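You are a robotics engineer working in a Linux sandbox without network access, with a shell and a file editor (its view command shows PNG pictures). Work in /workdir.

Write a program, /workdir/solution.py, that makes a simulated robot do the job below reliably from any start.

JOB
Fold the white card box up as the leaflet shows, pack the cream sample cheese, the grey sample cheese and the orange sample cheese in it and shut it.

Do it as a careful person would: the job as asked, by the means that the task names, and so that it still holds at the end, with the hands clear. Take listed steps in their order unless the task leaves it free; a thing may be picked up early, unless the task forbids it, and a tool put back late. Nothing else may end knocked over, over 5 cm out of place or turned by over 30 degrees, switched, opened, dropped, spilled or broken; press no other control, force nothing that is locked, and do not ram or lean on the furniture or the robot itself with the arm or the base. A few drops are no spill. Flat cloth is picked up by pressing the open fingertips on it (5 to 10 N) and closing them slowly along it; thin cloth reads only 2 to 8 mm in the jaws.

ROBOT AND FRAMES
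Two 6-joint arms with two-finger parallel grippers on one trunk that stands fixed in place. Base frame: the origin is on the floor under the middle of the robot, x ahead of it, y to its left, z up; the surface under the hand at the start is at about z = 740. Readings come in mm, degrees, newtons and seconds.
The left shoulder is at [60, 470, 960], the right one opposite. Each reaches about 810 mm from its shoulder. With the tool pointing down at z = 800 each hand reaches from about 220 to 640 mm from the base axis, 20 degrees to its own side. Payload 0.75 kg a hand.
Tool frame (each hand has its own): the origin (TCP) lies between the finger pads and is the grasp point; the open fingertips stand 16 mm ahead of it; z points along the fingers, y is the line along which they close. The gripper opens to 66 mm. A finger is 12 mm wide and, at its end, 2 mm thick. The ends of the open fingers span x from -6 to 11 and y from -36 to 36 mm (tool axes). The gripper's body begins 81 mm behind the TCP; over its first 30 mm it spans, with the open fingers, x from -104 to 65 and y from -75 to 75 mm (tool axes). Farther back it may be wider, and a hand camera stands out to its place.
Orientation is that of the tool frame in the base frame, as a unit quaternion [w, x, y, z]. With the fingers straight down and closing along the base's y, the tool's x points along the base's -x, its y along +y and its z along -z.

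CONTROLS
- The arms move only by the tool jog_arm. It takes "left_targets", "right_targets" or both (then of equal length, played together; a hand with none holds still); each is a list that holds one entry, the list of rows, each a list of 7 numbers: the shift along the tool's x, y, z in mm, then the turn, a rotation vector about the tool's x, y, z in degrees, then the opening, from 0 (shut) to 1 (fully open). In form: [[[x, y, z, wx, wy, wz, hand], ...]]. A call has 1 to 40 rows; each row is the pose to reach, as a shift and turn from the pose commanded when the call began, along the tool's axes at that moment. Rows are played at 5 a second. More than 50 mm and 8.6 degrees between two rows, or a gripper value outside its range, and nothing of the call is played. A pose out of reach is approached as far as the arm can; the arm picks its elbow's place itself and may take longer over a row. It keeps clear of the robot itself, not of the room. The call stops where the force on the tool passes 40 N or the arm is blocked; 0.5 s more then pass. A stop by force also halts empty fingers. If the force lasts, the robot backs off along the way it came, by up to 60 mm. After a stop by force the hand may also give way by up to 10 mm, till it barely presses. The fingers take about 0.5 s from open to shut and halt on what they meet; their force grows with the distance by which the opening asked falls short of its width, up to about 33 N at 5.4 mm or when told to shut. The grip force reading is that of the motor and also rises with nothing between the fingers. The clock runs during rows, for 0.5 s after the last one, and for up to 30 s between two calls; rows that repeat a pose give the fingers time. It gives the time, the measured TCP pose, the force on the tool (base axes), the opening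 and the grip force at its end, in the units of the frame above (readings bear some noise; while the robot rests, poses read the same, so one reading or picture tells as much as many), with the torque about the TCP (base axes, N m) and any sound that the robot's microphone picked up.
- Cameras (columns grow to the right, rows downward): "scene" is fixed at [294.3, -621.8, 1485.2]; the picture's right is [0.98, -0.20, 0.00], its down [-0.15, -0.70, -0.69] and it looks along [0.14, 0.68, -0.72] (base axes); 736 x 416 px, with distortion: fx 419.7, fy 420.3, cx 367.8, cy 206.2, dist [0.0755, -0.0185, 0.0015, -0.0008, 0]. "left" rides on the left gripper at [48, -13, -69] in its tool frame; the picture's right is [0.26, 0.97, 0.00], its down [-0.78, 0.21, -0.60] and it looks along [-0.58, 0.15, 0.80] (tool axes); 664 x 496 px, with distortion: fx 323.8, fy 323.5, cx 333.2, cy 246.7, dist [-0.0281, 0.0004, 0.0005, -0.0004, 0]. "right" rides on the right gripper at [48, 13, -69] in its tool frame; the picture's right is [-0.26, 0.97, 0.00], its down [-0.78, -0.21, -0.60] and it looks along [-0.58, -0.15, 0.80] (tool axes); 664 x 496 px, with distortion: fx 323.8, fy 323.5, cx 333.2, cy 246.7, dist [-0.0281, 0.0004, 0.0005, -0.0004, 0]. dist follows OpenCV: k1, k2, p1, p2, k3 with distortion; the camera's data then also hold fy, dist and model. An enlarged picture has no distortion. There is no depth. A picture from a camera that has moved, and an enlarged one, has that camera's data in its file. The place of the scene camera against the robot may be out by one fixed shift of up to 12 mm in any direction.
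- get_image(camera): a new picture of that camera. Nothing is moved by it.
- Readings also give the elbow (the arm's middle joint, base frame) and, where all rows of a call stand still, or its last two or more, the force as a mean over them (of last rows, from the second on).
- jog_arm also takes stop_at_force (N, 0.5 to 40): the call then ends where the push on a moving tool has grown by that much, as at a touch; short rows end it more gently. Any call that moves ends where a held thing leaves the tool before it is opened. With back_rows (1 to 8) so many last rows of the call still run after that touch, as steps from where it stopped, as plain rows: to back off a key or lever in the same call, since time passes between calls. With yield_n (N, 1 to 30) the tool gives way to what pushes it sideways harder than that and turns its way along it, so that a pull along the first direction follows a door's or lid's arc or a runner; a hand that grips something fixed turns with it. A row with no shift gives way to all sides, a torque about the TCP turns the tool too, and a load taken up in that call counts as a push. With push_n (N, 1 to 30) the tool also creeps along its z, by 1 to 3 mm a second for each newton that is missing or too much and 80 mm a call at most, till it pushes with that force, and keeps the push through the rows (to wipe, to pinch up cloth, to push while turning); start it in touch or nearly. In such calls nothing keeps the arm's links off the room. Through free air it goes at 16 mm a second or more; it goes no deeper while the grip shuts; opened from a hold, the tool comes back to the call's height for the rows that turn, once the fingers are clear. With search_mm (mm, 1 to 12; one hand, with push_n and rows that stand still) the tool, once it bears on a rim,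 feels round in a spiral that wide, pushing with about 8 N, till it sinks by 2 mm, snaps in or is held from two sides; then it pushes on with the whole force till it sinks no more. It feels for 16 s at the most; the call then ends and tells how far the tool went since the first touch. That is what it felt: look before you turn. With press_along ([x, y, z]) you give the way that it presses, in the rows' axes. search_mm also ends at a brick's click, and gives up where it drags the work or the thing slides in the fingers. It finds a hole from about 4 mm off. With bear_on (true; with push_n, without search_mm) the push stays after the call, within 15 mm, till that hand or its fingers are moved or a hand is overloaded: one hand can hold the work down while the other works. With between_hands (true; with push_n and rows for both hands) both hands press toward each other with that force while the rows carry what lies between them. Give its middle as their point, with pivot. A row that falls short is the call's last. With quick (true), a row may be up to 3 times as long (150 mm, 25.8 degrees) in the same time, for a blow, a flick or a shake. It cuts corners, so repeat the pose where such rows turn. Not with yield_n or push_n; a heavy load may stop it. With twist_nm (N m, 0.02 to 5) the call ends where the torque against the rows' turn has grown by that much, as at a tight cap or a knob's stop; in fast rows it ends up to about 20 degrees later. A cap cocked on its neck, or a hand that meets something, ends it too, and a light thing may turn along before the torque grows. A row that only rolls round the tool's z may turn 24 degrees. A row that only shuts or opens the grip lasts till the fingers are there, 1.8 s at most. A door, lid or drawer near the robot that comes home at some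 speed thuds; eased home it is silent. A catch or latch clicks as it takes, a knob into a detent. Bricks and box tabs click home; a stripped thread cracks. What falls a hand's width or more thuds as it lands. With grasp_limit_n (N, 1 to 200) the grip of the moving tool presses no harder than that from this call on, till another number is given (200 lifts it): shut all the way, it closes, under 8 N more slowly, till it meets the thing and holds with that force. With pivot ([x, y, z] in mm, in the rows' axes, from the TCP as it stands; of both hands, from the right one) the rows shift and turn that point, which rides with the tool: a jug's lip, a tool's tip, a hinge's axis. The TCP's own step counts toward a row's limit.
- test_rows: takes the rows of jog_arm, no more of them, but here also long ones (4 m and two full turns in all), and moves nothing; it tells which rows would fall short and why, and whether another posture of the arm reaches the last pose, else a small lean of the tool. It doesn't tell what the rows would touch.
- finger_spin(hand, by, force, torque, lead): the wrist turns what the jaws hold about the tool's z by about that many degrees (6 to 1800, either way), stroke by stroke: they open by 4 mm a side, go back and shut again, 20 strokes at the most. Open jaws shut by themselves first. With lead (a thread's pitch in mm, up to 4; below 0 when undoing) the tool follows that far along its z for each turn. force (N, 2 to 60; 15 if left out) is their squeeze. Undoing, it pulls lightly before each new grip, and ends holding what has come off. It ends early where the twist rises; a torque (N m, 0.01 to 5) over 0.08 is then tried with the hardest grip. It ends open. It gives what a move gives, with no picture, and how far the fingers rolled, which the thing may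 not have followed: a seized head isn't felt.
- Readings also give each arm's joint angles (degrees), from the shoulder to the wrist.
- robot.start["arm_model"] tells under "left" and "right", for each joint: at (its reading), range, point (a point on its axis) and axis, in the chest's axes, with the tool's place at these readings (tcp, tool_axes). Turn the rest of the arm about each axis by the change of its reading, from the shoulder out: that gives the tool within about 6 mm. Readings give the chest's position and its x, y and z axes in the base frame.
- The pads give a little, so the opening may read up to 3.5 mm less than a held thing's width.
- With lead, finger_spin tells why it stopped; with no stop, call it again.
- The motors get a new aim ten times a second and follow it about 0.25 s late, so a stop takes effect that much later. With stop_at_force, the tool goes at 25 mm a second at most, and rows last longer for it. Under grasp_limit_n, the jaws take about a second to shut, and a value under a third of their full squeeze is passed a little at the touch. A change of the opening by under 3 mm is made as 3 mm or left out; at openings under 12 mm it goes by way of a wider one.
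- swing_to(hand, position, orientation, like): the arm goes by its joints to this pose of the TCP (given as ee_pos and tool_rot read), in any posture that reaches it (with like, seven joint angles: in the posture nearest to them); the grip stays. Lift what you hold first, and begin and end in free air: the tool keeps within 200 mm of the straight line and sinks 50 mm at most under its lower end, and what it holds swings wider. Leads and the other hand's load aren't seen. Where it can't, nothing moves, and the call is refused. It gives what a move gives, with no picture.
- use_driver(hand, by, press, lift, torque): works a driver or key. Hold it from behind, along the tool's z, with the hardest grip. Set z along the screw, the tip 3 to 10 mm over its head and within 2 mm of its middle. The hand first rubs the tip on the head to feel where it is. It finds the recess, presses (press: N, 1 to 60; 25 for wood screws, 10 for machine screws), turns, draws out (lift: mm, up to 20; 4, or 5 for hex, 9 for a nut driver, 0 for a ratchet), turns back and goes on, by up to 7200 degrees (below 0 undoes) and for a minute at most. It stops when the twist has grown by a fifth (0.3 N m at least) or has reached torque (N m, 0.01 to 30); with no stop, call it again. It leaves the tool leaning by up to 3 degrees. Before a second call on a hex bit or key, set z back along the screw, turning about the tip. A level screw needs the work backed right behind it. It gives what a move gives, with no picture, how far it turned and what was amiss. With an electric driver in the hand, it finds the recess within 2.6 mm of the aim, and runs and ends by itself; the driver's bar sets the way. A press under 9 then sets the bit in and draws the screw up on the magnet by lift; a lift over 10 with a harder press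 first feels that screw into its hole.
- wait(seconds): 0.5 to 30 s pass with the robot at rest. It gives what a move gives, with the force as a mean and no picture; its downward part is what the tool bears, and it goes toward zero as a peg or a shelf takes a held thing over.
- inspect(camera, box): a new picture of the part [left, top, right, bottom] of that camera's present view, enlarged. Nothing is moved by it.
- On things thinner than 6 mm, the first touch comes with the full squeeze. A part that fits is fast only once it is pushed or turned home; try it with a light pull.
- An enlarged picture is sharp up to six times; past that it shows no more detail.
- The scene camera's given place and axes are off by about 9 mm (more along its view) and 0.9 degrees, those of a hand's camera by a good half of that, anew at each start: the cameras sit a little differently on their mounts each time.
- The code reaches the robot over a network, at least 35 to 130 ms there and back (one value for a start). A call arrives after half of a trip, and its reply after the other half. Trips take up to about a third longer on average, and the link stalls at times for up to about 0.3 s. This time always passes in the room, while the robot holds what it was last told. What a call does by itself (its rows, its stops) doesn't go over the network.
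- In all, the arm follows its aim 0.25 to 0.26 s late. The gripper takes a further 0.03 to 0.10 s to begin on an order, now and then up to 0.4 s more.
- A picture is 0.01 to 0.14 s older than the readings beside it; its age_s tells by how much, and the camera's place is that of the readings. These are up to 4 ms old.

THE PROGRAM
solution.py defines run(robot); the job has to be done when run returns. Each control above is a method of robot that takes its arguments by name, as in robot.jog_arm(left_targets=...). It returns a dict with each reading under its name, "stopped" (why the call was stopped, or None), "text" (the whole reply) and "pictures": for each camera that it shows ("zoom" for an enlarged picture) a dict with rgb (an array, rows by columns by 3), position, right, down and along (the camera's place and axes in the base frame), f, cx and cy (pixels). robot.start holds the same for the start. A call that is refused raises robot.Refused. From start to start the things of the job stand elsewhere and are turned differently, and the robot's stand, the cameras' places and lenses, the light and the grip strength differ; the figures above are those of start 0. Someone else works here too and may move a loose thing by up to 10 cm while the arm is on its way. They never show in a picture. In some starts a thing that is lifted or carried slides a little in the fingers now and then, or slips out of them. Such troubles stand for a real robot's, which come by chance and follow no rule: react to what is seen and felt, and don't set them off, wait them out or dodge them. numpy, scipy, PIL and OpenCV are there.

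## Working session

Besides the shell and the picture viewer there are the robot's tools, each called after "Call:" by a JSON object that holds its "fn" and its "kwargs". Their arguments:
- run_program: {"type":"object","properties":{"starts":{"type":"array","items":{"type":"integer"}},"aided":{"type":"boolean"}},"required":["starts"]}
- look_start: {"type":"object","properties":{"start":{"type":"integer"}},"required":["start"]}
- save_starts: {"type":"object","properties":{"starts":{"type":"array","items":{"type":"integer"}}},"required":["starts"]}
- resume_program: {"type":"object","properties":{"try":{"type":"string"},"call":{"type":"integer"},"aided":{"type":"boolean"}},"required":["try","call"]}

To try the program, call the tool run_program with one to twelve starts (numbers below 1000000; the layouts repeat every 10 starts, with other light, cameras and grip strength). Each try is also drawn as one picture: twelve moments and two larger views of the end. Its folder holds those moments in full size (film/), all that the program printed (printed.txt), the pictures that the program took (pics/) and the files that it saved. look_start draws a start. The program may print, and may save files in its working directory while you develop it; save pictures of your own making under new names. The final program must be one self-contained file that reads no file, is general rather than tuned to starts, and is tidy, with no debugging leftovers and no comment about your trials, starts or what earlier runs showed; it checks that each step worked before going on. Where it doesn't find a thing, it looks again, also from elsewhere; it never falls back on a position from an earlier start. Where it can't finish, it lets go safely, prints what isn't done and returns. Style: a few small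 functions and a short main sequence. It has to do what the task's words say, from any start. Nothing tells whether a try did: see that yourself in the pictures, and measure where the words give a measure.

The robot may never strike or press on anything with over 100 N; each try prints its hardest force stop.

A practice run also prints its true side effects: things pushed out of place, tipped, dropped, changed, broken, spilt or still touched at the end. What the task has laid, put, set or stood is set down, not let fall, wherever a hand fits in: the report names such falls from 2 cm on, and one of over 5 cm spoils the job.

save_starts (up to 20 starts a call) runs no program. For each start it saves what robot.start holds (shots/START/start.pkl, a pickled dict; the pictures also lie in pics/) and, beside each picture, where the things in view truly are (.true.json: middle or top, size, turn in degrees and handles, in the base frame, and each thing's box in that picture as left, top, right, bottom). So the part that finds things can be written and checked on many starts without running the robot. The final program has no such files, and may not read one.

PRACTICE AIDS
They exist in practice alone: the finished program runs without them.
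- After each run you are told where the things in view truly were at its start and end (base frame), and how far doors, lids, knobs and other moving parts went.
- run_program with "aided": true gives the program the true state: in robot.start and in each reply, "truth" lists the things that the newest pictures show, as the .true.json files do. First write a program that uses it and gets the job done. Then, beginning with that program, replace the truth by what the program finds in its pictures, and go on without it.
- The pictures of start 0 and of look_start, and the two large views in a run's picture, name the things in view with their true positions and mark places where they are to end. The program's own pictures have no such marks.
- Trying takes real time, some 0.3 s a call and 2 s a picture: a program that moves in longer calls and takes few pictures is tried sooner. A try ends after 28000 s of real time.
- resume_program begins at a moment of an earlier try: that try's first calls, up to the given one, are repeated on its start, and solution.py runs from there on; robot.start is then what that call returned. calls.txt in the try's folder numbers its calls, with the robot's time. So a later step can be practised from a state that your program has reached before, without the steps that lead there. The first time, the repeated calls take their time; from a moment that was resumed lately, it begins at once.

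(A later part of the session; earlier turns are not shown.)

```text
truly, at the end (base frame, mm): white card box middle [400.0, 33.0, 741.0], turned 180.0 degrees; white card box wall top middle [400.0, 111.0, 791.0], turned to 83.0 degrees (shut 90.0, open 0.0); white card box front wall middle [400.0, 114.0, 766.0], turned to 89.5 degrees (shut 90.0, open 0.0); white card box inner wall middle [400.0, 107.0, 767.0], turned to 96.2 degrees (shut 90.0, open 0.0); white card box lid flap middle [400.0, 103.0, 764.0], turned to 84.8 degrees (shut 90.0, open 0.0); white card box right side middle [323.0, 33.0, 766.0], turned to 89.7 degrees (shut 90.0, open 0.0); white card box right lid wing middle [329.0, 29.0, 768.0], turned to 92.8 degrees (shut 90.0, open 0.0); white card box lid middle [400.0, 26.0, 787.0], turned to 94.8 degrees (shut 90.0, open 0.0); white card box left lid wing middle [470.0, 27.0, 768.0], turned to 95.0 degrees (shut 90.0, open 0.0); white card box left side middle [476.0, 32.0, 766.0], turned to 89.7 degrees (shut 90.0, open 0.0); white card box right back ear middle [350.0, -45.0, 766.0], turned to 89.7 degrees (shut 90.0, open 0.0); white card box back wall middle [399.0, -50.0, 766.0], turned to 87.6 degrees (shut 90.0, open 0.0)
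truly, parts that move: white card box inner wall turns from 90 (shut) to 0 (open) degrees: 0 at the start, -0.1 to 109.9 on the way, 96.2 at the end; white card box wall top turns from 90 (shut) to 0 (open) degrees: -0 at the start, -0 to 110.9 on the way, 83 at the end; white card box right side turns from 90 (shut) to 0 (open) degrees: -0 at the start, -0 to 147.2 on the way, 89.7 at the end; white card box front wall turns from 90 (shut) to 0 (open) degrees: -0 at the start, -0.1 to 92.3 on the way, 89.5 at the end; white card box right front ear turns from 90 (shut) to 0 (open) degrees: -0 at the start, -30.1 to 157 on the way, 89.6 at the end; white card box right back ear turns from 90 (shut) to 0 (open) degrees: 0 at the start, -30 to 172 on the way, 89.7 at the end; white card box left front ear turns from 90 (shut) to 0 (open) degrees: -0 at the start, -12 to 156.6 on the way, 89.6 at the end; white card box back wall turns from 90 (shut) to 0 (open) degrees: -0 at the start, -1.3 to 90.5 on the way, 87.6 at the end
cal off [ 9.3 -4.8 -0.1]
[129] 397,-77,0 s+=84/84; [161] 402,-78,2 s-=87/88; [184] 403,-79,2 be-=89/90; [207] 402,-81,1 be+=89/90; [230] 402,-80,1 fe-=82/83; [253] 402,-78,2 fe+=83/84; [292] 405,-77,1 rim=63/64 inner=12/11; [323] 406,-76,1 front=50/50; [358] 407,-77,1 front=88/90 rim=88/81 inner=93/98; [413] 411,29,-3 w+=95/95; [445] 408,30,-0 w-=91/93; [477] 407,29,-0 flap=57/56; [501] 408,29,-0 back=39/39; [521] cream [-38. -23.  20.]; [541] grey [ 23. -24.  20.]; [563] orange [-11.  29.  18.];   [587] LOOK True [-0.  4. -1.] 0.59 1111 
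[587] 409,32,-1 back=83/88 lid=100/95; The box is folded, packed and shut.

start 303: the program ran to its end; ended at 1433 s after 601 calls; force stops 0; side effects: none; picture: runs/073_start303/film.png
truly, at the start (base frame, mm): white card box middle [489.0, -54.0, 741.0], turned 177.0 degrees; cream sample cheese middle [584.0, 215.0, 759.0], turned 175.0 degrees; white card box inside top [489.0, -56.0, 743.0], turned 177.0 degrees; grey sample cheese middle [468.0, 230.0, 758.0], turned -5.0 degrees; orange sample cheese middle [588.0, 322.0, 757.0], turned 119.0 degrees; white card box right side middle [388.0, -49.0, 741.0], turned to -0.0 degrees (shut 90.0, open 0.0); white card box right front ear middle [394.0, 59.0, 741.0], turned to -0.0 degrees (shut 90.0, open 0.0); white card box right back ear middle [382.0, -154.0, 741.0], turned to 0.0 degrees (shut 90.0, open 0.0); white card box front wall middle [495.0, 52.0, 741.0], turned to -0.0 degrees (shut 90.0, open 0.0); white card box back wall middle [483.0, -160.0, 741.0], turned to -0.0 degrees (shut 90.0, open 0.0); white card box wall top middle [496.0, 80.0, 741.0], turned to -0.0 degrees (shut 90.0, open 0.0); white card box inner wall middle [498.0, 107.0, 741.0], turned to 0.0 degrees (shut 90.0, open 0.0); white card box right lid wing middle [387.0, -259.0, 741.0], turned to 0.0 degrees (shut 90.0, open 0.0); white card box left side middle [590.0, -60.0, 741.0], turned to -0.0 degrees (shut 90.0, open 0.0); white card box lid middle [478.0, -261.0, 741.0], turned to 0.0 degrees (shut 90.0, open 0.0); white card box left front ear middle [596.0, 48.0, 741.0], turned to -0.0 degrees (shut 90.0, open 0.0)
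truly, at the end (base frame, mm): white card box wall top middle [390.0, 111.0, 791.0], turned to 89.7 degrees (shut 90.0, open 0.0); white card box front wall middle [390.0, 114.0, 766.0], turned to 89.4 degrees (shut 90.0, open 0.0); white card box inner wall middle [390.0, 107.0, 766.0], turned to 89.5 degrees (shut 90.0, open 0.0); white card box lid flap middle [391.0, 102.0, 764.0], turned to 84.9 degrees (shut 90.0, open 0.0); white card box right side middle [320.0, 26.0, 766.0], turned to 89.7 degrees (shut 90.0, open 0.0); white card box right lid wing middle [326.0, 22.0, 768.0], turned to 92.2 degrees (shut 90.0, open 0.0); white card box lid middle [397.0, 26.0, 787.0], turned to 94.8 degrees (shut 90.0, open 0.0); white card box left lid wing middle [467.0, 34.0, 768.0], turned to 94.4 degrees (shut 90.0, open 0.0); white card box left side middle [473.0, 39.0, 766.0], turned to 89.7 degrees (shut 90.0, open 0.0); white card box right back ear middle [355.0, -50.0, 766.0], turned to 90.0 degrees (shut 90.0, open 0.0); white card box back wall middle [404.0, -50.0, 766.0], turned to 87.6 degrees (shut 90.0, open 0.0)
truly, parts that move: white card box right side turns from 90 (shut) to 0 (open) degrees: -0 at the start, -0 to 146.3 on the way, 89.7 at the end; white card box right front ear turns from 90 (shut) to 0 (open) degrees: -0 at the start, -27.9 to 155.2 on the way, 89.6 at the end; white card box right back ear turns from 90 (shut) to 0 (open) degrees: 0 at the start, -27.9 to 172 on the way, 90 at the end; white card box front wall turns from 90 (shut) to 0 (open) degrees: -0 at the start, -0.2 to 91.9 on the way, 89.4 at the end; white card box back wall turns from 90 (shut) to 0 (open) degrees: -0 at the start, -1.3 to 90.5 on the way, 87.6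 at the end; white card box wall top turns from 90 (shut) to 0 (open) degrees: -0 at the start, -0 to 109.3 on the way, 89.7 at the end; white card box inner wall turns from 90 (shut) to 0 (open) degrees: 0 at the start, -0.2 to 103.4 on the way, 89.5 at the end; white card box right lid wing turns from 90 (shut) to 0 (open) degrees: 0 at the start, 0 to 159.9 on the way, 92.2 at the end
cal off [ 4.8 -0.6  0.2]
[127] 397,-77,-4 s+=84/84; [159] 402,-77,-2 s-=86/87; [182] 402,-79,-2 be-=90/90; [205] 401,-80,-3 be+=91/90; [228] 401,-79,-3 fe-=83/84; [251] 401,-76,-1 fe+=83/82; [290] 402,-72,-2 rim=63/64 inner=12/11; [321] 402,-71,-2 front=51/50; [354] 404,-71,-2 front=89/89 rim=93/89 inner=94/90; [409] 416,29,-3 w+=95/95; [459] 400,36,5 w-=90/92; [491] 401,33,5 flap=56/56; [515] 401,32,5 back=39/40; [537] cream [-37. -24.  20.]; [557] grey [ 27. -26.  20.]; [577] orange [-6. 28. 18.]; [601] 401,33,5 back=88/88 lid=96/95; The box is folded, packed and shut.

start 304: the program ran to its end; ended at 1478 s after 689 calls; force stops 0; side effects: none; picture: runs/073_start304/film.png
truly, at the start (base frame, mm): white card box middle [446.0, 40.0, 741.0], turned 177.0 degrees; cream sample cheese middle [622.0, 210.0, 759.0], turned 12.0 degrees; white card box inside top [446.0, 39.0, 743.0], turned 177.0 degrees; grey sample cheese middle [498.0, 277.0, 758.0], turned 162.0 degrees; orange sample cheese middle [295.0, 308.0, 757.0], turned 56.0 degrees; white card box right back ear middle [339.0, -59.0, 741.0], turned to 0.0 degrees (shut 90.0, open 0.0); white card box right side middle [345.0, 46.0, 741.0], turned to -0.0 degrees (shut 90.0, open 0.0); white card box right lid wing middle [343.0, -164.0, 741.0], turned to 0.0 degrees (shut 90.0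, open 0.0); white card box back wall middle [440.0, -66.0, 741.0], turned to -0.0 degrees (shut 90.0, open 0.0); white card box lid middle [434.0, -167.0, 741.0], turned to 0.0 degrees (shut 90.0, open 0.0); white card box right front ear middle [352.0, 154.0, 741.0], turned to -0.0 degrees (shut 90.0, open 0.0); white card box front wall middle [453.0, 147.0, 741.0], turned to -0.0 degrees (shut 90.0, open 0.0); white card box left back ear middle [541.0, -71.0, 741.0], turned to 0.0 degrees (shut 90.0, open 0.0); white card box wall top middle [454.0, 174.0, 741.0], turned to -0.0 degrees (shut 90.0, open 0.0); white card box left side middle [547.0, 34.0, 741.0], turned to -0.0 degrees (shut 90.0, open 0.0); white card box lid flap middle [429.0, -263.0, 741.0], turned to 0.0 degrees (shut 90.0, open 0.0)
truly, at the end (base frame, mm): white card box middle [404.0, 32.0, 741.0], turned -174.0 degrees; white card box wall top middle [396.0, 110.0, 791.0], turned to 87.9 degrees (shut 90.0, open 0.0); white card box front wall middle [395.0, 114.0, 766.0], turned to 89.4 degrees (shut 90.0, open 0.0); white card box inner wall middle [396.0, 107.0, 767.0], turned to 91.7 degrees (shut 90.0, open 0.0); white card box lid flap middle [396.0, 102.0, 764.0], turned to 84.3 degrees (shut 90.0, open 0.0); white card box right side middle [327.0, 24.0, 766.0], turned to 89.7 degrees (shut 90.0, open 0.0); white card box right lid wing middle [334.0, 20.0, 768.0], turned to 93.1 degrees (shut 90.0, open 0.0); white card box lid middle [404.0, 25.0, 787.0], turned to 94.9 degrees (shut 90.0, open 0.0); white card box left lid wing middle [475.0, 35.0, 768.0], turned to 92.3 degrees (shut 90.0, open 0.0); white card box left side middle [480.0, 40.0, 766.0], turned to 89.7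 degrees (shut 90.0, open 0.0); white card box right back ear middle [363.0, -51.0, 766.0], turned to 89.5 degrees (shut 90.0, open 0.0); white card box back wall middle [412.0, -50.0, 766.0], turned to 87.6 degrees (shut 90.0, open 0.0)
truly, parts that move: white card box right back ear turns from 90 (shut) to 0 (open) degrees: 0 at the start, -20.3 to 172 on the way, 89.5 at the end; white card box right side turns from 90 (shut) to 0 (open) degrees: -0 at the start, -0 to 143.4 on the way, 89.7 at the end; white card box right lid wing turns from 90 (shut) to 0 (open) degrees: 0 at the start, 0 to 161 on the way, 93.1 at the end; white card box back wall turns from 90 (shut) to 0 (open) degrees: -0 at the start, -1.2 to 90.5 on the way, 87.6 at the end; white card box lid turns from 90 (shut) to 0 (open) degrees: 0 at the start, -0.4 to 94.9 on the way, 94.9 at the end; white card box right front ear turns from 90 (shut) to 0 (open) degrees: -0 at the start, -20.3 to 156 on the way, 89.6 at the end; white card box front wall turns from 90 (shut) to 0 (open) degrees: -0 at the start, -0.1 to 92.6 on the way, 89.4 at the end; white card box left back ear turns from 90 (shut) to 0 (open) degrees: 0 at the start, -13.4 to 172 on the way, 89.7 at the end
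cal off [ 0.5 -4.9 -0.9]
[134] 401,-74,-6 s+=84/84; [184] 410,-73,2 s-=85/86; [207] 411,-75,2 be-=89/91; [230] 411,-78,2 be+=90/90; [253] 412,-77,2 fe-=81/82; [276] 412,-75,2 fe+=83/84; [315] 413,-74,2 rim=63/63 inner=12/12; [364] 406,-74,2 front=49/50; [399] 409,-75,1 front=87/89 rim=92/87 inner=96/92; Hitch: the box has moved
[505] 409,32,1 w+=92/92; [547] 405,32,4 w-=91/93; [579] 405,30,5 flap=55/55; [603] 405,29,5 back=39/40; [625] cream [-37. -23.  20.]; [645] grey [ 29. -23.  20.]; [665] orange [ 0. 28. 18.]; [689] 404,31,5 back=84/88 lid=98/95; The box is folded, packed and shut.

start 305: the program ran to its end; ended at 1522 s after 606 calls; force stops 0; side effects: none; picture: runs/073_start305/film.png
truly, at the start (base frame, mm): white card box middle [462.0, -30.0, 741.0], turned -177.0 degrees; cream sample cheese middle [390.0, 253.0, 759.0], turned 162.0 degrees; white card box inside top [463.0, -31.0, 743.0], turned -177.0 degrees; grey sample cheese middle [682.0, 186.0, 758.0], turned -177.0 degrees; orange sample cheese middle [561.0, 280.0, 757.0], turned -148.0 degrees; white card box right side middle [361.0, -34.0, 741.0], turned to -0.0 degrees (shut 90.0, open 0.0); white card box right back ear middle [367.0, -140.0, 741.0], turned to 0.0 degrees (shut 90.0, open 0.0); white card box right front ear middle [356.0, 73.0, 741.0], turned to -0.0 degrees (shut 90.0, open 0.0); white card box inner wall middle [455.0, 132.0, 741.0], turned to 0.0 degrees (shut 90.0, open 0.0); white card box back wall middle [468.0, -136.0, 741.0], turned to -0.0 degrees (shut 90.0, open 0.0); white card box front wall middle [457.0, 77.0, 741.0], turned to -0.0 degrees (shut 90.0, open 0.0); white card box wall top middle [456.0, 104.0, 741.0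], turned to -0.0 degrees (shut 90.0, open 0.0); white card box right lid wing middle [382.0, -244.0, 741.0], turned to 0.0 degrees (shut 90.0, open 0.0); white card box lid middle [472.0, -237.0, 741.0], turned to 0.0 degrees (shut 90.0, open 0.0); white card box left front ear middle [558.0, 83.0, 741.0], turned to -0.0 degrees (shut 90.0, open 0.0); white card box left side middle [564.0, -25.0, 741.0], turned to -0.0 degrees (shut 90.0, open 0.0)
truly, at the end (base frame, mm): white card box middle [400.0, 32.0, 741.0], turned -174.0 degrees; white card box wall top middle [392.0, 110.0, 791.0], turned to 87.6 degrees (shut 90.0, open 0.0); white card box front wall middle [392.0, 114.0, 766.0], turned to 89.4 degrees (shut 90.0, open 0.0); white card box inner wall middle [393.0, 107.0, 767.0], turned to 91.6 degrees (shut 90.0, open 0.0); white card box lid flap middle [393.0, 102.0, 764.0], turned to 84.9 degrees (shut 90.0, open 0.0); white card box right side middle [324.0, 24.0, 766.0], turned to 89.7 degrees (shut 90.0, open 0.0); white card box right lid wing middle [329.0, 20.0, 768.0], turned to 90.6 degrees (shut 90.0, open 0.0); white card box lid middle [401.0, 25.0, 787.0], turned to 94.8 degrees (shut 90.0, open 0.0); white card box left side middle [476.0, 40.0, 766.0], turned to 89.7 degrees (shut 90.0, open 0.0); white card box right back ear middle [359.0, -51.0, 766.0], turned to 89.7 degrees (shut 90.0, open 0.0); white card box back wall middle [408.0, -50.0, 766.0], turned to 87.6 degrees (shut 90.0, open 0.0)
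truly, parts that move: white card box right side turns from 90 (shut) to 0 (open) degrees: -0 at the start, -0 to 147.7 on the way, 89.7 at the end; white card box right back ear turns from 90 (shut) to 0 (open) degrees: 0 at the start, -32.4 to 172 on the way, 89.7 at the end; white card box right front ear turns from 90 (shut) to 0 (open) degrees: -0 at the start, -32.4 to 156.6 on the way, 89.6 at the end; white card box inner wall turns from 90 (shut) to 0 (open) degrees: 0 at the start, -0.1 to 109.8 on the way, 91.6 at the end; white card box back wall turns from 90 (shut) to 0 (open) degrees: -0 at the start, -1.2 to 90.6 on the way, 87.6 at the end; white card box front wall turns from 90 (shut) to 0 (open) degrees: -0 at the start, -0.2 to 91.6 on the way, 89.4 at the end; white card box wall top turns from 90 (shut) to 0 (open) degrees: -0 at the start, -0 to 109.8 on the way, 87.6 at the end; white card box right lid wing turns from 90 (shut) to 0 (open) degrees: 0 at the start, 0 to 156.9 on the way, 90.6 at the end
cal off [ 1.8 -0.6 -0.3]
[115] 403,-74,-4 s+=83/83; [152] 408,-75,-3 s-=87/88; [175] 409,-77,-2 be-=89/91; [198] 408,-79,-3 be+=90/91; [221] 409,-78,-4 fe-=83/84; [244] 407,-77,-2 fe+=84/84; [283] 408,-77,-3 rim=63/64 inner=12/11; [314] 408,-76,-3 front=47/48; [349] 411,-77,-4 front=88/89 rim=88/86 inner=93/93; [404] 415,31,-4 w+=95/95; [464] 402,34,5 w-=88/91; [496] 403,32,5 flap=57/57; [520] 403,33,5 back=29/32; [540] cream [-32. -26.  20.]; [562] grey [ 28. -26.  20.]; [582] orange [-2. 28. 18.];   [606] LOOK True [-0.  4.  0.] 0.64 1174 
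[606] 402,36,6 back=84/88 lid=99/95; The box is folded, packed and shut.

start 306: the program ran to its end; ended at 1617 s after 715 calls; force stops 0; side effects: none; picture: runs/073_start306/film.png
truly, at the start (base frame, mm): white card box middle [419.0, -2.0, 741.0], turned 167.0 degrees; cream sample cheese middle [378.0, 280.0, 759.0], turned 163.0 degrees; white card box inside top [419.0, -4.0, 743.0], turned 167.0 degrees; grey sample cheese middle [663.0, 274.0, 758.0], turned -3.0 degrees; orange sample cheese middle [462.0, 252.0, 757.0], turned -78.0 degrees; white card box right back ear middle [298.0, -84.0, 741.0], turned to 0.0 degrees (shut 90.0, open 0.0); white card box right side middle [320.0, 19.0, 741.0], turned to -0.0 degrees (shut 90.0, open 0.0); white card box back wall middle [396.0, -106.0, 741.0], turned to -0.0 degrees (shut 90.0, open 0.0); white card box right lid wing middle [285.0, -188.0, 741.0], turned to 0.0 degrees (shut 90.0, open 0.0); white card box right front ear middle [344.0, 124.0, 741.0], turned to -0.0 degrees (shut 90.0, open 0.0); white card box lid middle [374.0, -205.0, 741.0], turned to -0.0 degrees (shut 90.0, open 0.0); white card box inner wall middle [454.0, 155.0, 741.0], turned to 0.0 degrees (shut 90.0, open 0.0); white card box front wall middle [442.0, 101.0, 741.0], turned to -0.0 degrees (shut 90.0, open 0.0); white card box left back ear middle [495.0, -128.0, 741.0], turned to 0.0 degrees (shut 90.0, open 0.0); white card box wall top middle [448.0, 128.0, 741.0], turned to -0.0 degrees (shut 90.0, open 0.0); white card box left side middle [518.0, -24.0, 741.0], turned to -0.0 degrees (shut 90.0, open 0.0)
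truly, at the end (base frame, mm): white card box right back ear middle [356.0, -55.0, 766.0], turned to 89.6 degrees (shut 90.0, open 0.0); white card box back wall middle [406.0, -54.0, 766.0], turned to 87.6 degrees (shut 90.0, open 0.0); white card box right lid wing middle [327.0, 17.0, 768.0], turned to 92.5 degrees (shut 90.0, open 0.0); white card box right side middle [322.0, 21.0, 766.0], turned to 89.7 degrees (shut 90.0, open 0.0); white card box lid middle [399.0, 21.0, 787.0], turned to 94.8 degrees (shut 90.0, open 0.0); white card box left lid wing middle [469.0, 30.0, 768.0], turned to 93.1 degrees (shut 90.0, open 0.0); white card box left side middle [474.0, 35.0, 766.0], turned to 89.7 degrees (shut 90.0, open 0.0); white card box wall top middle [391.0, 106.0, 791.0], turned to 90.1 degrees (shut 90.0, open 0.0); white card box lid flap middle [391.0, 98.0, 764.0], turned to 84.9 degrees (shut 90.0, open 0.0); white card box inner wall middle [391.0, 102.0, 766.0], turned to 89.1 degrees (shut 90.0, open 0.0); white card box front wall middle [390.0, 109.0, 766.0], turned to 89.4 degrees (shut 90.0, open 0.0)
truly, parts that move: white card box right back ear turns from 90 (shut) to 0 (open) degrees: 0 at the start, -26.7 to 172 on the way, 89.6 at the end; white card box right side turns from 90 (shut) to 0 (open) degrees: -0 at the start, -0 to 145.7 on the way, 89.7 at the end; white card box back wall turns from 90 (shut) to 0 (open) degrees: -0 at the start, -1.2 to 90.5 on the way, 87.6 at the end; white card box right lid wing turns from 90 (shut) to 0 (open) degrees: 0 at the start, 0 to 160.4 on the way, 92.5 at the end; white card box right front ear turns from 90 (shut) to 0 (open) degrees: -0 at the start, -26.8 to 156.4 on the way, 89.6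 at the end; white card box lid turns from 90 (shut) to 0 (open) degrees: -0 at the start, -0.3 to 94.8 on the way, 94.8 at the end; white card box inner wall turns from 90 (shut) to 0 (open) degrees: 0 at the start, -0.2 to 101.9 on the way, 89.1 at the end; white card box front wall turns from 90 (shut) to 0 (open) degrees: -0 at the start, -0.2 to 92 on the way, 89.4 at the end
cal off [ 3.5 -0.4  0.3]
[129] 400,-71,-8 s+=84/84; [179] 410,-72,-1 s-=86/87; [202] 411,-72,-1 be-=90/90; [225] 411,-75,-1 be+=92/91; [248] 412,-74,-2 fe-=83/85; [271] 413,-71,-1 fe+=83/84; [310] 414,-69,-2 rim=68/66 inner=11/11; [359] 414,-71,-0 front=49/49; [430] 415,-74,-0 front=87/89 rim=93/90 inner=96/90; Hitch: the box has moved
[541] 406,32,2 w+=94/93; [573] 403,32,5 w-=90/93; [605] 404,31,5 flap=56/54; [629] 404,30,5 back=41/41; [649] cream [-33. -28.  20.]; [671] grey [ 25. -26.  20.]; [691] orange [-6. 25. 18.]; [715] 402,25,5 back=91/88 lid=91/95; The box is folded, packed and shut.

start 307: the program ran to its end; ended at 1284 s after 592 calls; force stops 0; side effects: none; picture: runs/073_start307/film.png
truly, at the start (base frame, mm): white card box middle [481.0, -2.0, 741.0], turned -180.0 degrees; cream sample cheese middle [505.0, 284.0, 759.0], turned 179.0 degrees; white card box inside top [481.0, -4.0, 743.0], turned -180.0 degrees; grey sample cheese middle [418.0, 259.0, 758.0], turned -172.0 degrees; orange sample cheese middle [584.0, 308.0, 757.0], turned 104.0 degrees; white card box right side middle [380.0, -3.0, 741.0], turned to -0.0 degrees (shut 90.0, open 0.0); white card box right front ear middle [379.0, 105.0, 741.0], turned to -0.0 degrees (shut 90.0, open 0.0); white card box right back ear middle [380.0, -108.0, 741.0], turned to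 0.0 degrees (shut 90.0, open 0.0); white card box front wall middle [481.0, 104.0, 741.0], turned to -0.0 degrees (shut 90.0, open 0.0); white card box back wall middle [481.0, -109.0, 741.0], turned to -0.0 degrees (shut 90.0, open 0.0); white card box wall top middle [480.0, 132.0, 741.0], turned to -0.0 degrees (shut 90.0, open 0.0); white card box right lid wing middle [391.0, -213.0, 741.0], turned to 0.0 degrees (shut 90.0, open 0.0); white card box inner wall middle [480.0, 159.0, 741.0], turned to 0.0 degrees (shut 90.0, open 0.0); white card box lid middle [481.0, -210.0, 741.0], turned to 0.0 degrees (shut 90.0, open 0.0); white card box left side middle [582.0, -2.0, 741.0], turned to -0.0 degrees (shut 90.0, open 0.0); white card box left front ear middle [582.0, 105.0, 741.0], turned to -0.0 degrees (shut 90.0, open 0.0)
truly, at the end (base frame, mm): white card box middle [402.0, 34.0, 741.0], turned -179.0 degrees; white card box wall top middle [401.0, 112.0, 791.0], turned to 88.1 degrees (shut 90.0, open 0.0); white card box front wall middle [401.0, 116.0, 766.0], turned to 89.4 degrees (shut 90.0, open 0.0); white card box inner wall middle [401.0, 109.0, 767.0], turned to 91.3 degrees (shut 90.0, open 0.0); white card box lid flap middle [401.0, 104.0, 764.0], turned to 84.7 degrees (shut 90.0, open 0.0); white card box right side middle [325.0, 33.0, 766.0], turned to 89.7 degrees (shut 90.0, open 0.0); white card box right lid wing middle [331.0, 28.0, 768.0], turned to 93.2 degrees (shut 90.0, open 0.0); white card box lid middle [402.0, 27.0, 787.0], turned to 94.9 degrees (shut 90.0, open 0.0); white card box left lid wing middle [473.0, 30.0, 768.0], turned to 93.7 degrees (shut 90.0, open 0.0); white card box left side middle [478.0, 35.0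, 766.0], turned to 89.7 degrees (shut 90.0, open 0.0); white card box right back ear middle [353.0, -45.0, 766.0], turned to 89.7 degrees (shut 90.0, open 0.0); white card box back wall middle [403.0, -49.0, 766.0], turned to 87.6 degrees (shut 90.0, open 0.0)
truly, parts that move: white card box right side turns from 90 (shut) to 0 (open) degrees: -0 at the start, -0 to 146.7 on the way, 89.7 at the end; white card box right front ear turns from 90 (shut) to 0 (open) degrees: -0 at the start, -27.9 to 155.6 on the way, 89.6 at the end; white card box right back ear turns from 90 (shut) to 0 (open) degrees: 0 at the start, -27.9 to 172 on the way, 89.7 at the end; white card box front wall turns from 90 (shut) to 0 (open) degrees: -0 at the start, -0.2 to 92.4 on the way, 89.4 at the end; white card box back wall turns from 90 (shut) to 0 (open) degrees: -0 at the start, -1.3 to 90.6 on the way, 87.6 at the end; white card box wall top turns from 90 (shut) to 0 (open) degrees: -0 at the start, -0 to 109.8 on the way, 88.1 at the end; white card box right lid wing turns from 90 (shut) to 0 (open) degrees: 0 at the start, -0.8 to 161 on the way, 93.2 at the end; white card box inner wall turns from 90 (shut) to 0 (open) degrees: 0 at the start, -0.2 to 109.8 on the way, 91.3 at the end
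Hitch: the blank was not found, or was moved meanwhile
cal off [ 4.2 -3.6  0.2]
[129] 407,-74,-4 s+=84/84; [161] 412,-75,-2 s-=86/88; [184] 411,-75,-2 be-=90/90; [207] 410,-76,-2 be+=90/90; [230] 411,-75,-3 fe-=82/82; [253] 409,-72,-1 fe+=82/82; [292] 411,-69,-2 rim=64/64 inner=12/12; [323] 413,-68,-2 front=50/50; [358] 415,-69,-3 front=89/89 rim=90/87 inner=97/92; [413] 412,30,-3 w+=93/94; [450] 408,32,0 w-=92/93; [482] 406,33,1 flap=58/56; [506] 406,33,1 back=38/40; [526] cream [-40. -24.  20.]; [546] grey [ 23. -24.  20.]; [568] orange [-8. 30. 18.]; [592] 406,33,1 back=85/88 lid=98/95; The box is folded, packed and shut.

start 308: the program ran to its end; ended at 1367 s after 590 calls; force stops 0; side effects: none; picture: runs/073_start308/film.png
truly, at the start (base frame, mm): white card box middle [337.0, -13.0, 741.0], turned -179.0 degrees; cream sample cheese middle [378.0, 218.0, 759.0], turned 98.0 degrees; white card box inside top [337.0, -14.0, 743.0], turned -179.0 degrees; grey sample cheese middle [610.0, 309.0, 758.0], turned -74.0 degrees; orange sample cheese middle [464.0, 221.0, 757.0], turned 34.0 degrees; white card box right side middle [235.0, -14.0, 741.0], turned to -0.0 degrees (shut 90.0, open 0.0); white card box right back ear middle [237.0, -120.0, 741.0], turned to 0.0 degrees (shut 90.0, open 0.0); white card box back wall middle [338.0, -119.0, 741.0], turned to -0.0 degrees (shut 90.0, open 0.0); white card box right front ear middle [234.0, 93.0, 741.0], turned to -0.0 degrees (shut 90.0, open 0.0); white card box front wall middle [335.0, 94.0, 741.0], turned to -0.0 degrees (shut 90.0, open 0.0); white card box left side middle [438.0, -11.0, 741.0], turned to -0.0 degrees (shut 90.0, open 0.0); white card box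 wall top middle [334.0, 122.0, 741.0], turned to -0.0 degrees (shut 90.0, open 0.0); white card box left back ear middle [439.0, -117.0, 741.0], turned to 0.0 degrees (shut 90.0, open 0.0); white card box right lid wing middle [249.0, -225.0, 741.0], turned to 0.0 degrees (shut 90.0, open 0.0); white card box lid middle [340.0, -220.0, 741.0], turned to 0.0 degrees (shut 90.0, open 0.0); white card box inner wall middle [334.0, 149.0, 741.0], turned to 0.0 degrees (shut 90.0, open 0.0)
truly, at the end (base frame, mm): white card box right back ear middle [353.0, -55.0, 766.0], turned to 89.9 degrees (shut 90.0, open 0.0); white card box back wall middle [402.0, -54.0, 766.0], turned to 87.6 degrees (shut 90.0, open 0.0); white card box right lid wing middle [323.0, 16.0, 768.0], turned to 91.3 degrees (shut 90.0, open 0.0); white card box right side middle [317.0, 20.0, 766.0], turned to 89.7 degrees (shut 90.0, open 0.0); white card box lid middle [394.0, 21.0, 787.0], turned to 94.8 degrees (shut 90.0, open 0.0); white card box left lid wing middle [464.0, 31.0, 768.0], turned to 93.9 degrees (shut 90.0, open 0.0); white card box left side middle [470.0, 36.0, 766.0], turned to 89.6 degrees (shut 90.0, open 0.0); white card box wall top middle [385.0, 106.0, 791.0], turned to 88.2 degrees (shut 90.0, open 0.0); white card box lid flap middle [386.0, 98.0, 764.0], turned to 84.9 degrees (shut 90.0, open 0.0); white card box inner wall middle [386.0, 102.0, 767.0], turned to 90.9 degrees (shut 90.0, open 0.0); white card box front wall middle [385.0, 110.0, 766.0], turned to 89.4 degrees (shut 90.0, open 0.0)
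truly, parts that move: white card box right side turns from 90 (shut) to 0 (open) degrees: -0 at the start, -0 to 146.4 on the way, 89.7 at the end; white card box right back ear turns from 90 (shut) to 0 (open) degrees: 0 at the start, -27.9 to 172 on the way, 89.9 at the end; white card box back wall turns from 90 (shut) to 0 (open) degrees: -0 at the start, -1.3 to 90.5 on the way, 87.6 at the end; white card box right front ear turns from 90 (shut) to 0 (open) degrees: -0 at the start, -27.9 to 157.6 on the way, 89.6 at the end; white card box front wall turns from 90 (shut) to 0 (open) degrees: -0 at the start, -0.1 to 92.6 on the way, 89.4 at the end; white card box left side turns from 90 (shut) to 0 (open) degrees: -0 at the start, -0 to 139.9 on the way, 89.6 at the end; white card box wall top turns from 90 (shut) to 0 (open) degrees: -0 at the start, -0 to 108.8 on the way, 88.2 at the end; white card box left back ear turns from 90 (shut) to 0 (open) degrees: 0 at the start, -11.1 to 172 on the way, 89.8 at the end
cal off [5.1 2.  0.2]
[111] 398,-76,-4 s+=83/83; [143] 405,-76,-1 s-=86/87; [166] 406,-76,-1 be-=92/91; [189] 407,-78,-2 be+=91/90; [212] 407,-77,-2 fe-=83/85; [235] 405,-75,-0 fe+=82/83; [274] 408,-74,-1 rim=62/63 inner=11/13; [305] 409,-73,-1 front=51/50; [338] 413,-75,-2 front=88/89 rim=96/87 inner=91/92; [393] 415,28,-2 w+=95/94; [448] 401,33,5 w-=89/91; [480] 400,31,6 flap=58/54; [504] 401,31,6 back=41/40; [524] cream [-37. -29.  20.]; [546] grey [ 24. -29.  20.]; [566] orange [-6. 24. 18.]; [590] 400,27,6 back=91/88 lid=91/95; The box is folded, packed and shut.

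start 309: the program ran to its end; ended at 1473 s after 623 calls; force stops 0; side effects: none; picture: runs/073_start309/film.png
truly, at the start (base frame, mm): white card box middle [486.0, 1.0, 741.0], turned 165.0 degrees; cream sample cheese middle [492.0, 331.0, 759.0], turned -89.0 degrees; white card box inside top [485.0, -1.0, 743.0], turned 165.0 degrees; grey sample cheese middle [405.0, 250.0, 758.0], turned 52.0 degrees; orange sample cheese middle [536.0, 220.0, 757.0], turned 2.0 degrees; white card box right back ear middle [361.0, -75.0, 741.0], turned to 0.0 degrees (shut 90.0, open 0.0); white card box right side middle [388.0, 27.0, 741.0], turned to -0.0 degrees (shut 90.0, open 0.0); white card box back wall middle [458.0, -102.0, 741.0], turned to -0.0 degrees (shut 90.0, open 0.0); white card box right lid wing middle [343.0, -179.0, 741.0], turned to 0.0 degrees (shut 90.0, open 0.0); white card box right front ear middle [416.0, 131.0, 741.0], turned to -0.0 degrees (shut 90.0, open 0.0); white card box lid middle [432.0, -199.0, 741.0], turned to 0.0 degrees (shut 90.0, open 0.0); white card box front wall middle [514.0, 103.0, 741.0], turned to -0.0 degrees (shut 90.0, open 0.0); white card box left back ear middle [556.0, -128.0, 741.0], turned to 0.0 degrees (shut 90.0, open 0.0); white card box left side middle [583.0, -26.0, 741.0], turned to -0.0 degrees (shut 90.0, open 0.0); white card box wall top middle [521.0, 130.0, 741.0], turned to -0.0 degrees (shut 90.0, open 0.0); white card box inner wall middle [528.0, 157.0, 741.0], turned to 0.0 degrees (shut 90.0, open 0.0)
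truly, at the end (base frame, mm): white card box wall top middle [408.0, 107.0, 791.0], turned to 84.3 degrees (shut 90.0, open 0.0); white card box front wall middle [408.0, 110.0, 766.0], turned to 89.5 degrees (shut 90.0, open 0.0); white card box inner wall middle [408.0, 103.0, 767.0], turned to 95.1 degrees (shut 90.0, open 0.0); white card box lid flap middle [408.0, 98.0, 764.0], turned to 84.8 degrees (shut 90.0, open 0.0); white card box right side middle [331.0, 29.0, 766.0], turned to 89.7 degrees (shut 90.0, open 0.0); white card box right lid wing middle [336.0, 24.0, 768.0], turned to 93.0 degrees (shut 90.0, open 0.0); white card box lid middle [407.0, 21.0, 787.0], turned to 94.7 degrees (shut 90.0, open 0.0); white card box left side middle [484.0, 28.0, 766.0], turned to 89.7 degrees (shut 90.0, open 0.0); white card box back wall middle [407.0, -54.0, 766.0], turned to 87.7 degrees (shut 90.0, open 0.0)
truly, parts that move: white card box right back ear turns from 90 (shut) to 0 (open) degrees: 0 at the start, -23.4 to 172 on the way, 89.4 at the end; white card box right side turns from 90 (shut) to 0 (open) degrees: -0 at the start, -0 to 144.5 on the way, 89.7 at the end; white card box back wall turns from 90 (shut) to 0 (open) degrees: -0 at the start, -1.3 to 90.6 on the way, 87.7 at the end; white card box right lid wing turns from 90 (shut) to 0 (open) degrees: 0 at the start, 0 to 161.3 on the way, 93 at the end; white card box right front ear turns from 90 (shut) to 0 (open) degrees: -0 at the start, -23.4 to 155.1 on the way, 89.6 at the end; white card box lid turns from 90 (shut) to 0 (open) degrees: 0 at the start, -0.4 to 94.7 on the way, 94.7 at the end; white card box front wall turns from 90 (shut) to 0 (open) degrees: -0 at the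 start, -0.2 to 92.8 on the way, 89.5 at the end; white card box left back ear turns from 90 (shut) to 0 (open) degrees: 0 at the start, -14.9 to 172 on the way, 90.9 at the end
cal off [-0.5 -1.8 -0.1]
[127] 400,-69,-6 s+=84/84; [177] 412,-73,2 s-=85/86; [200] 414,-75,2 be-=89/89; [241] 403,-78,1 be+=93/92; [264] 403,-77,1 fe-=81/82; [287] 402,-74,2 fe+=80/81; [326] 405,-71,1 rim=60/65 inner=18/12; [357] 406,-69,1 front=50/50; [392] 410,-70,-1 front=88/90 rim=94/82 inner=92/97; [447] 411,28,-3 w+=95/95; [479] 408,29,-1 w-=91/93; [511] 407,28,0 flap=56/54; [535] 407,27,-0 back=38/40; [559] cream [-30. -24.  20.]; [579] grey [ 28. -27.  20.]; [599] orange [-3. 25. 18.]; [623] 408,26,-0 back=90/88 lid=93/95; The box is folded, packed and shut.
```

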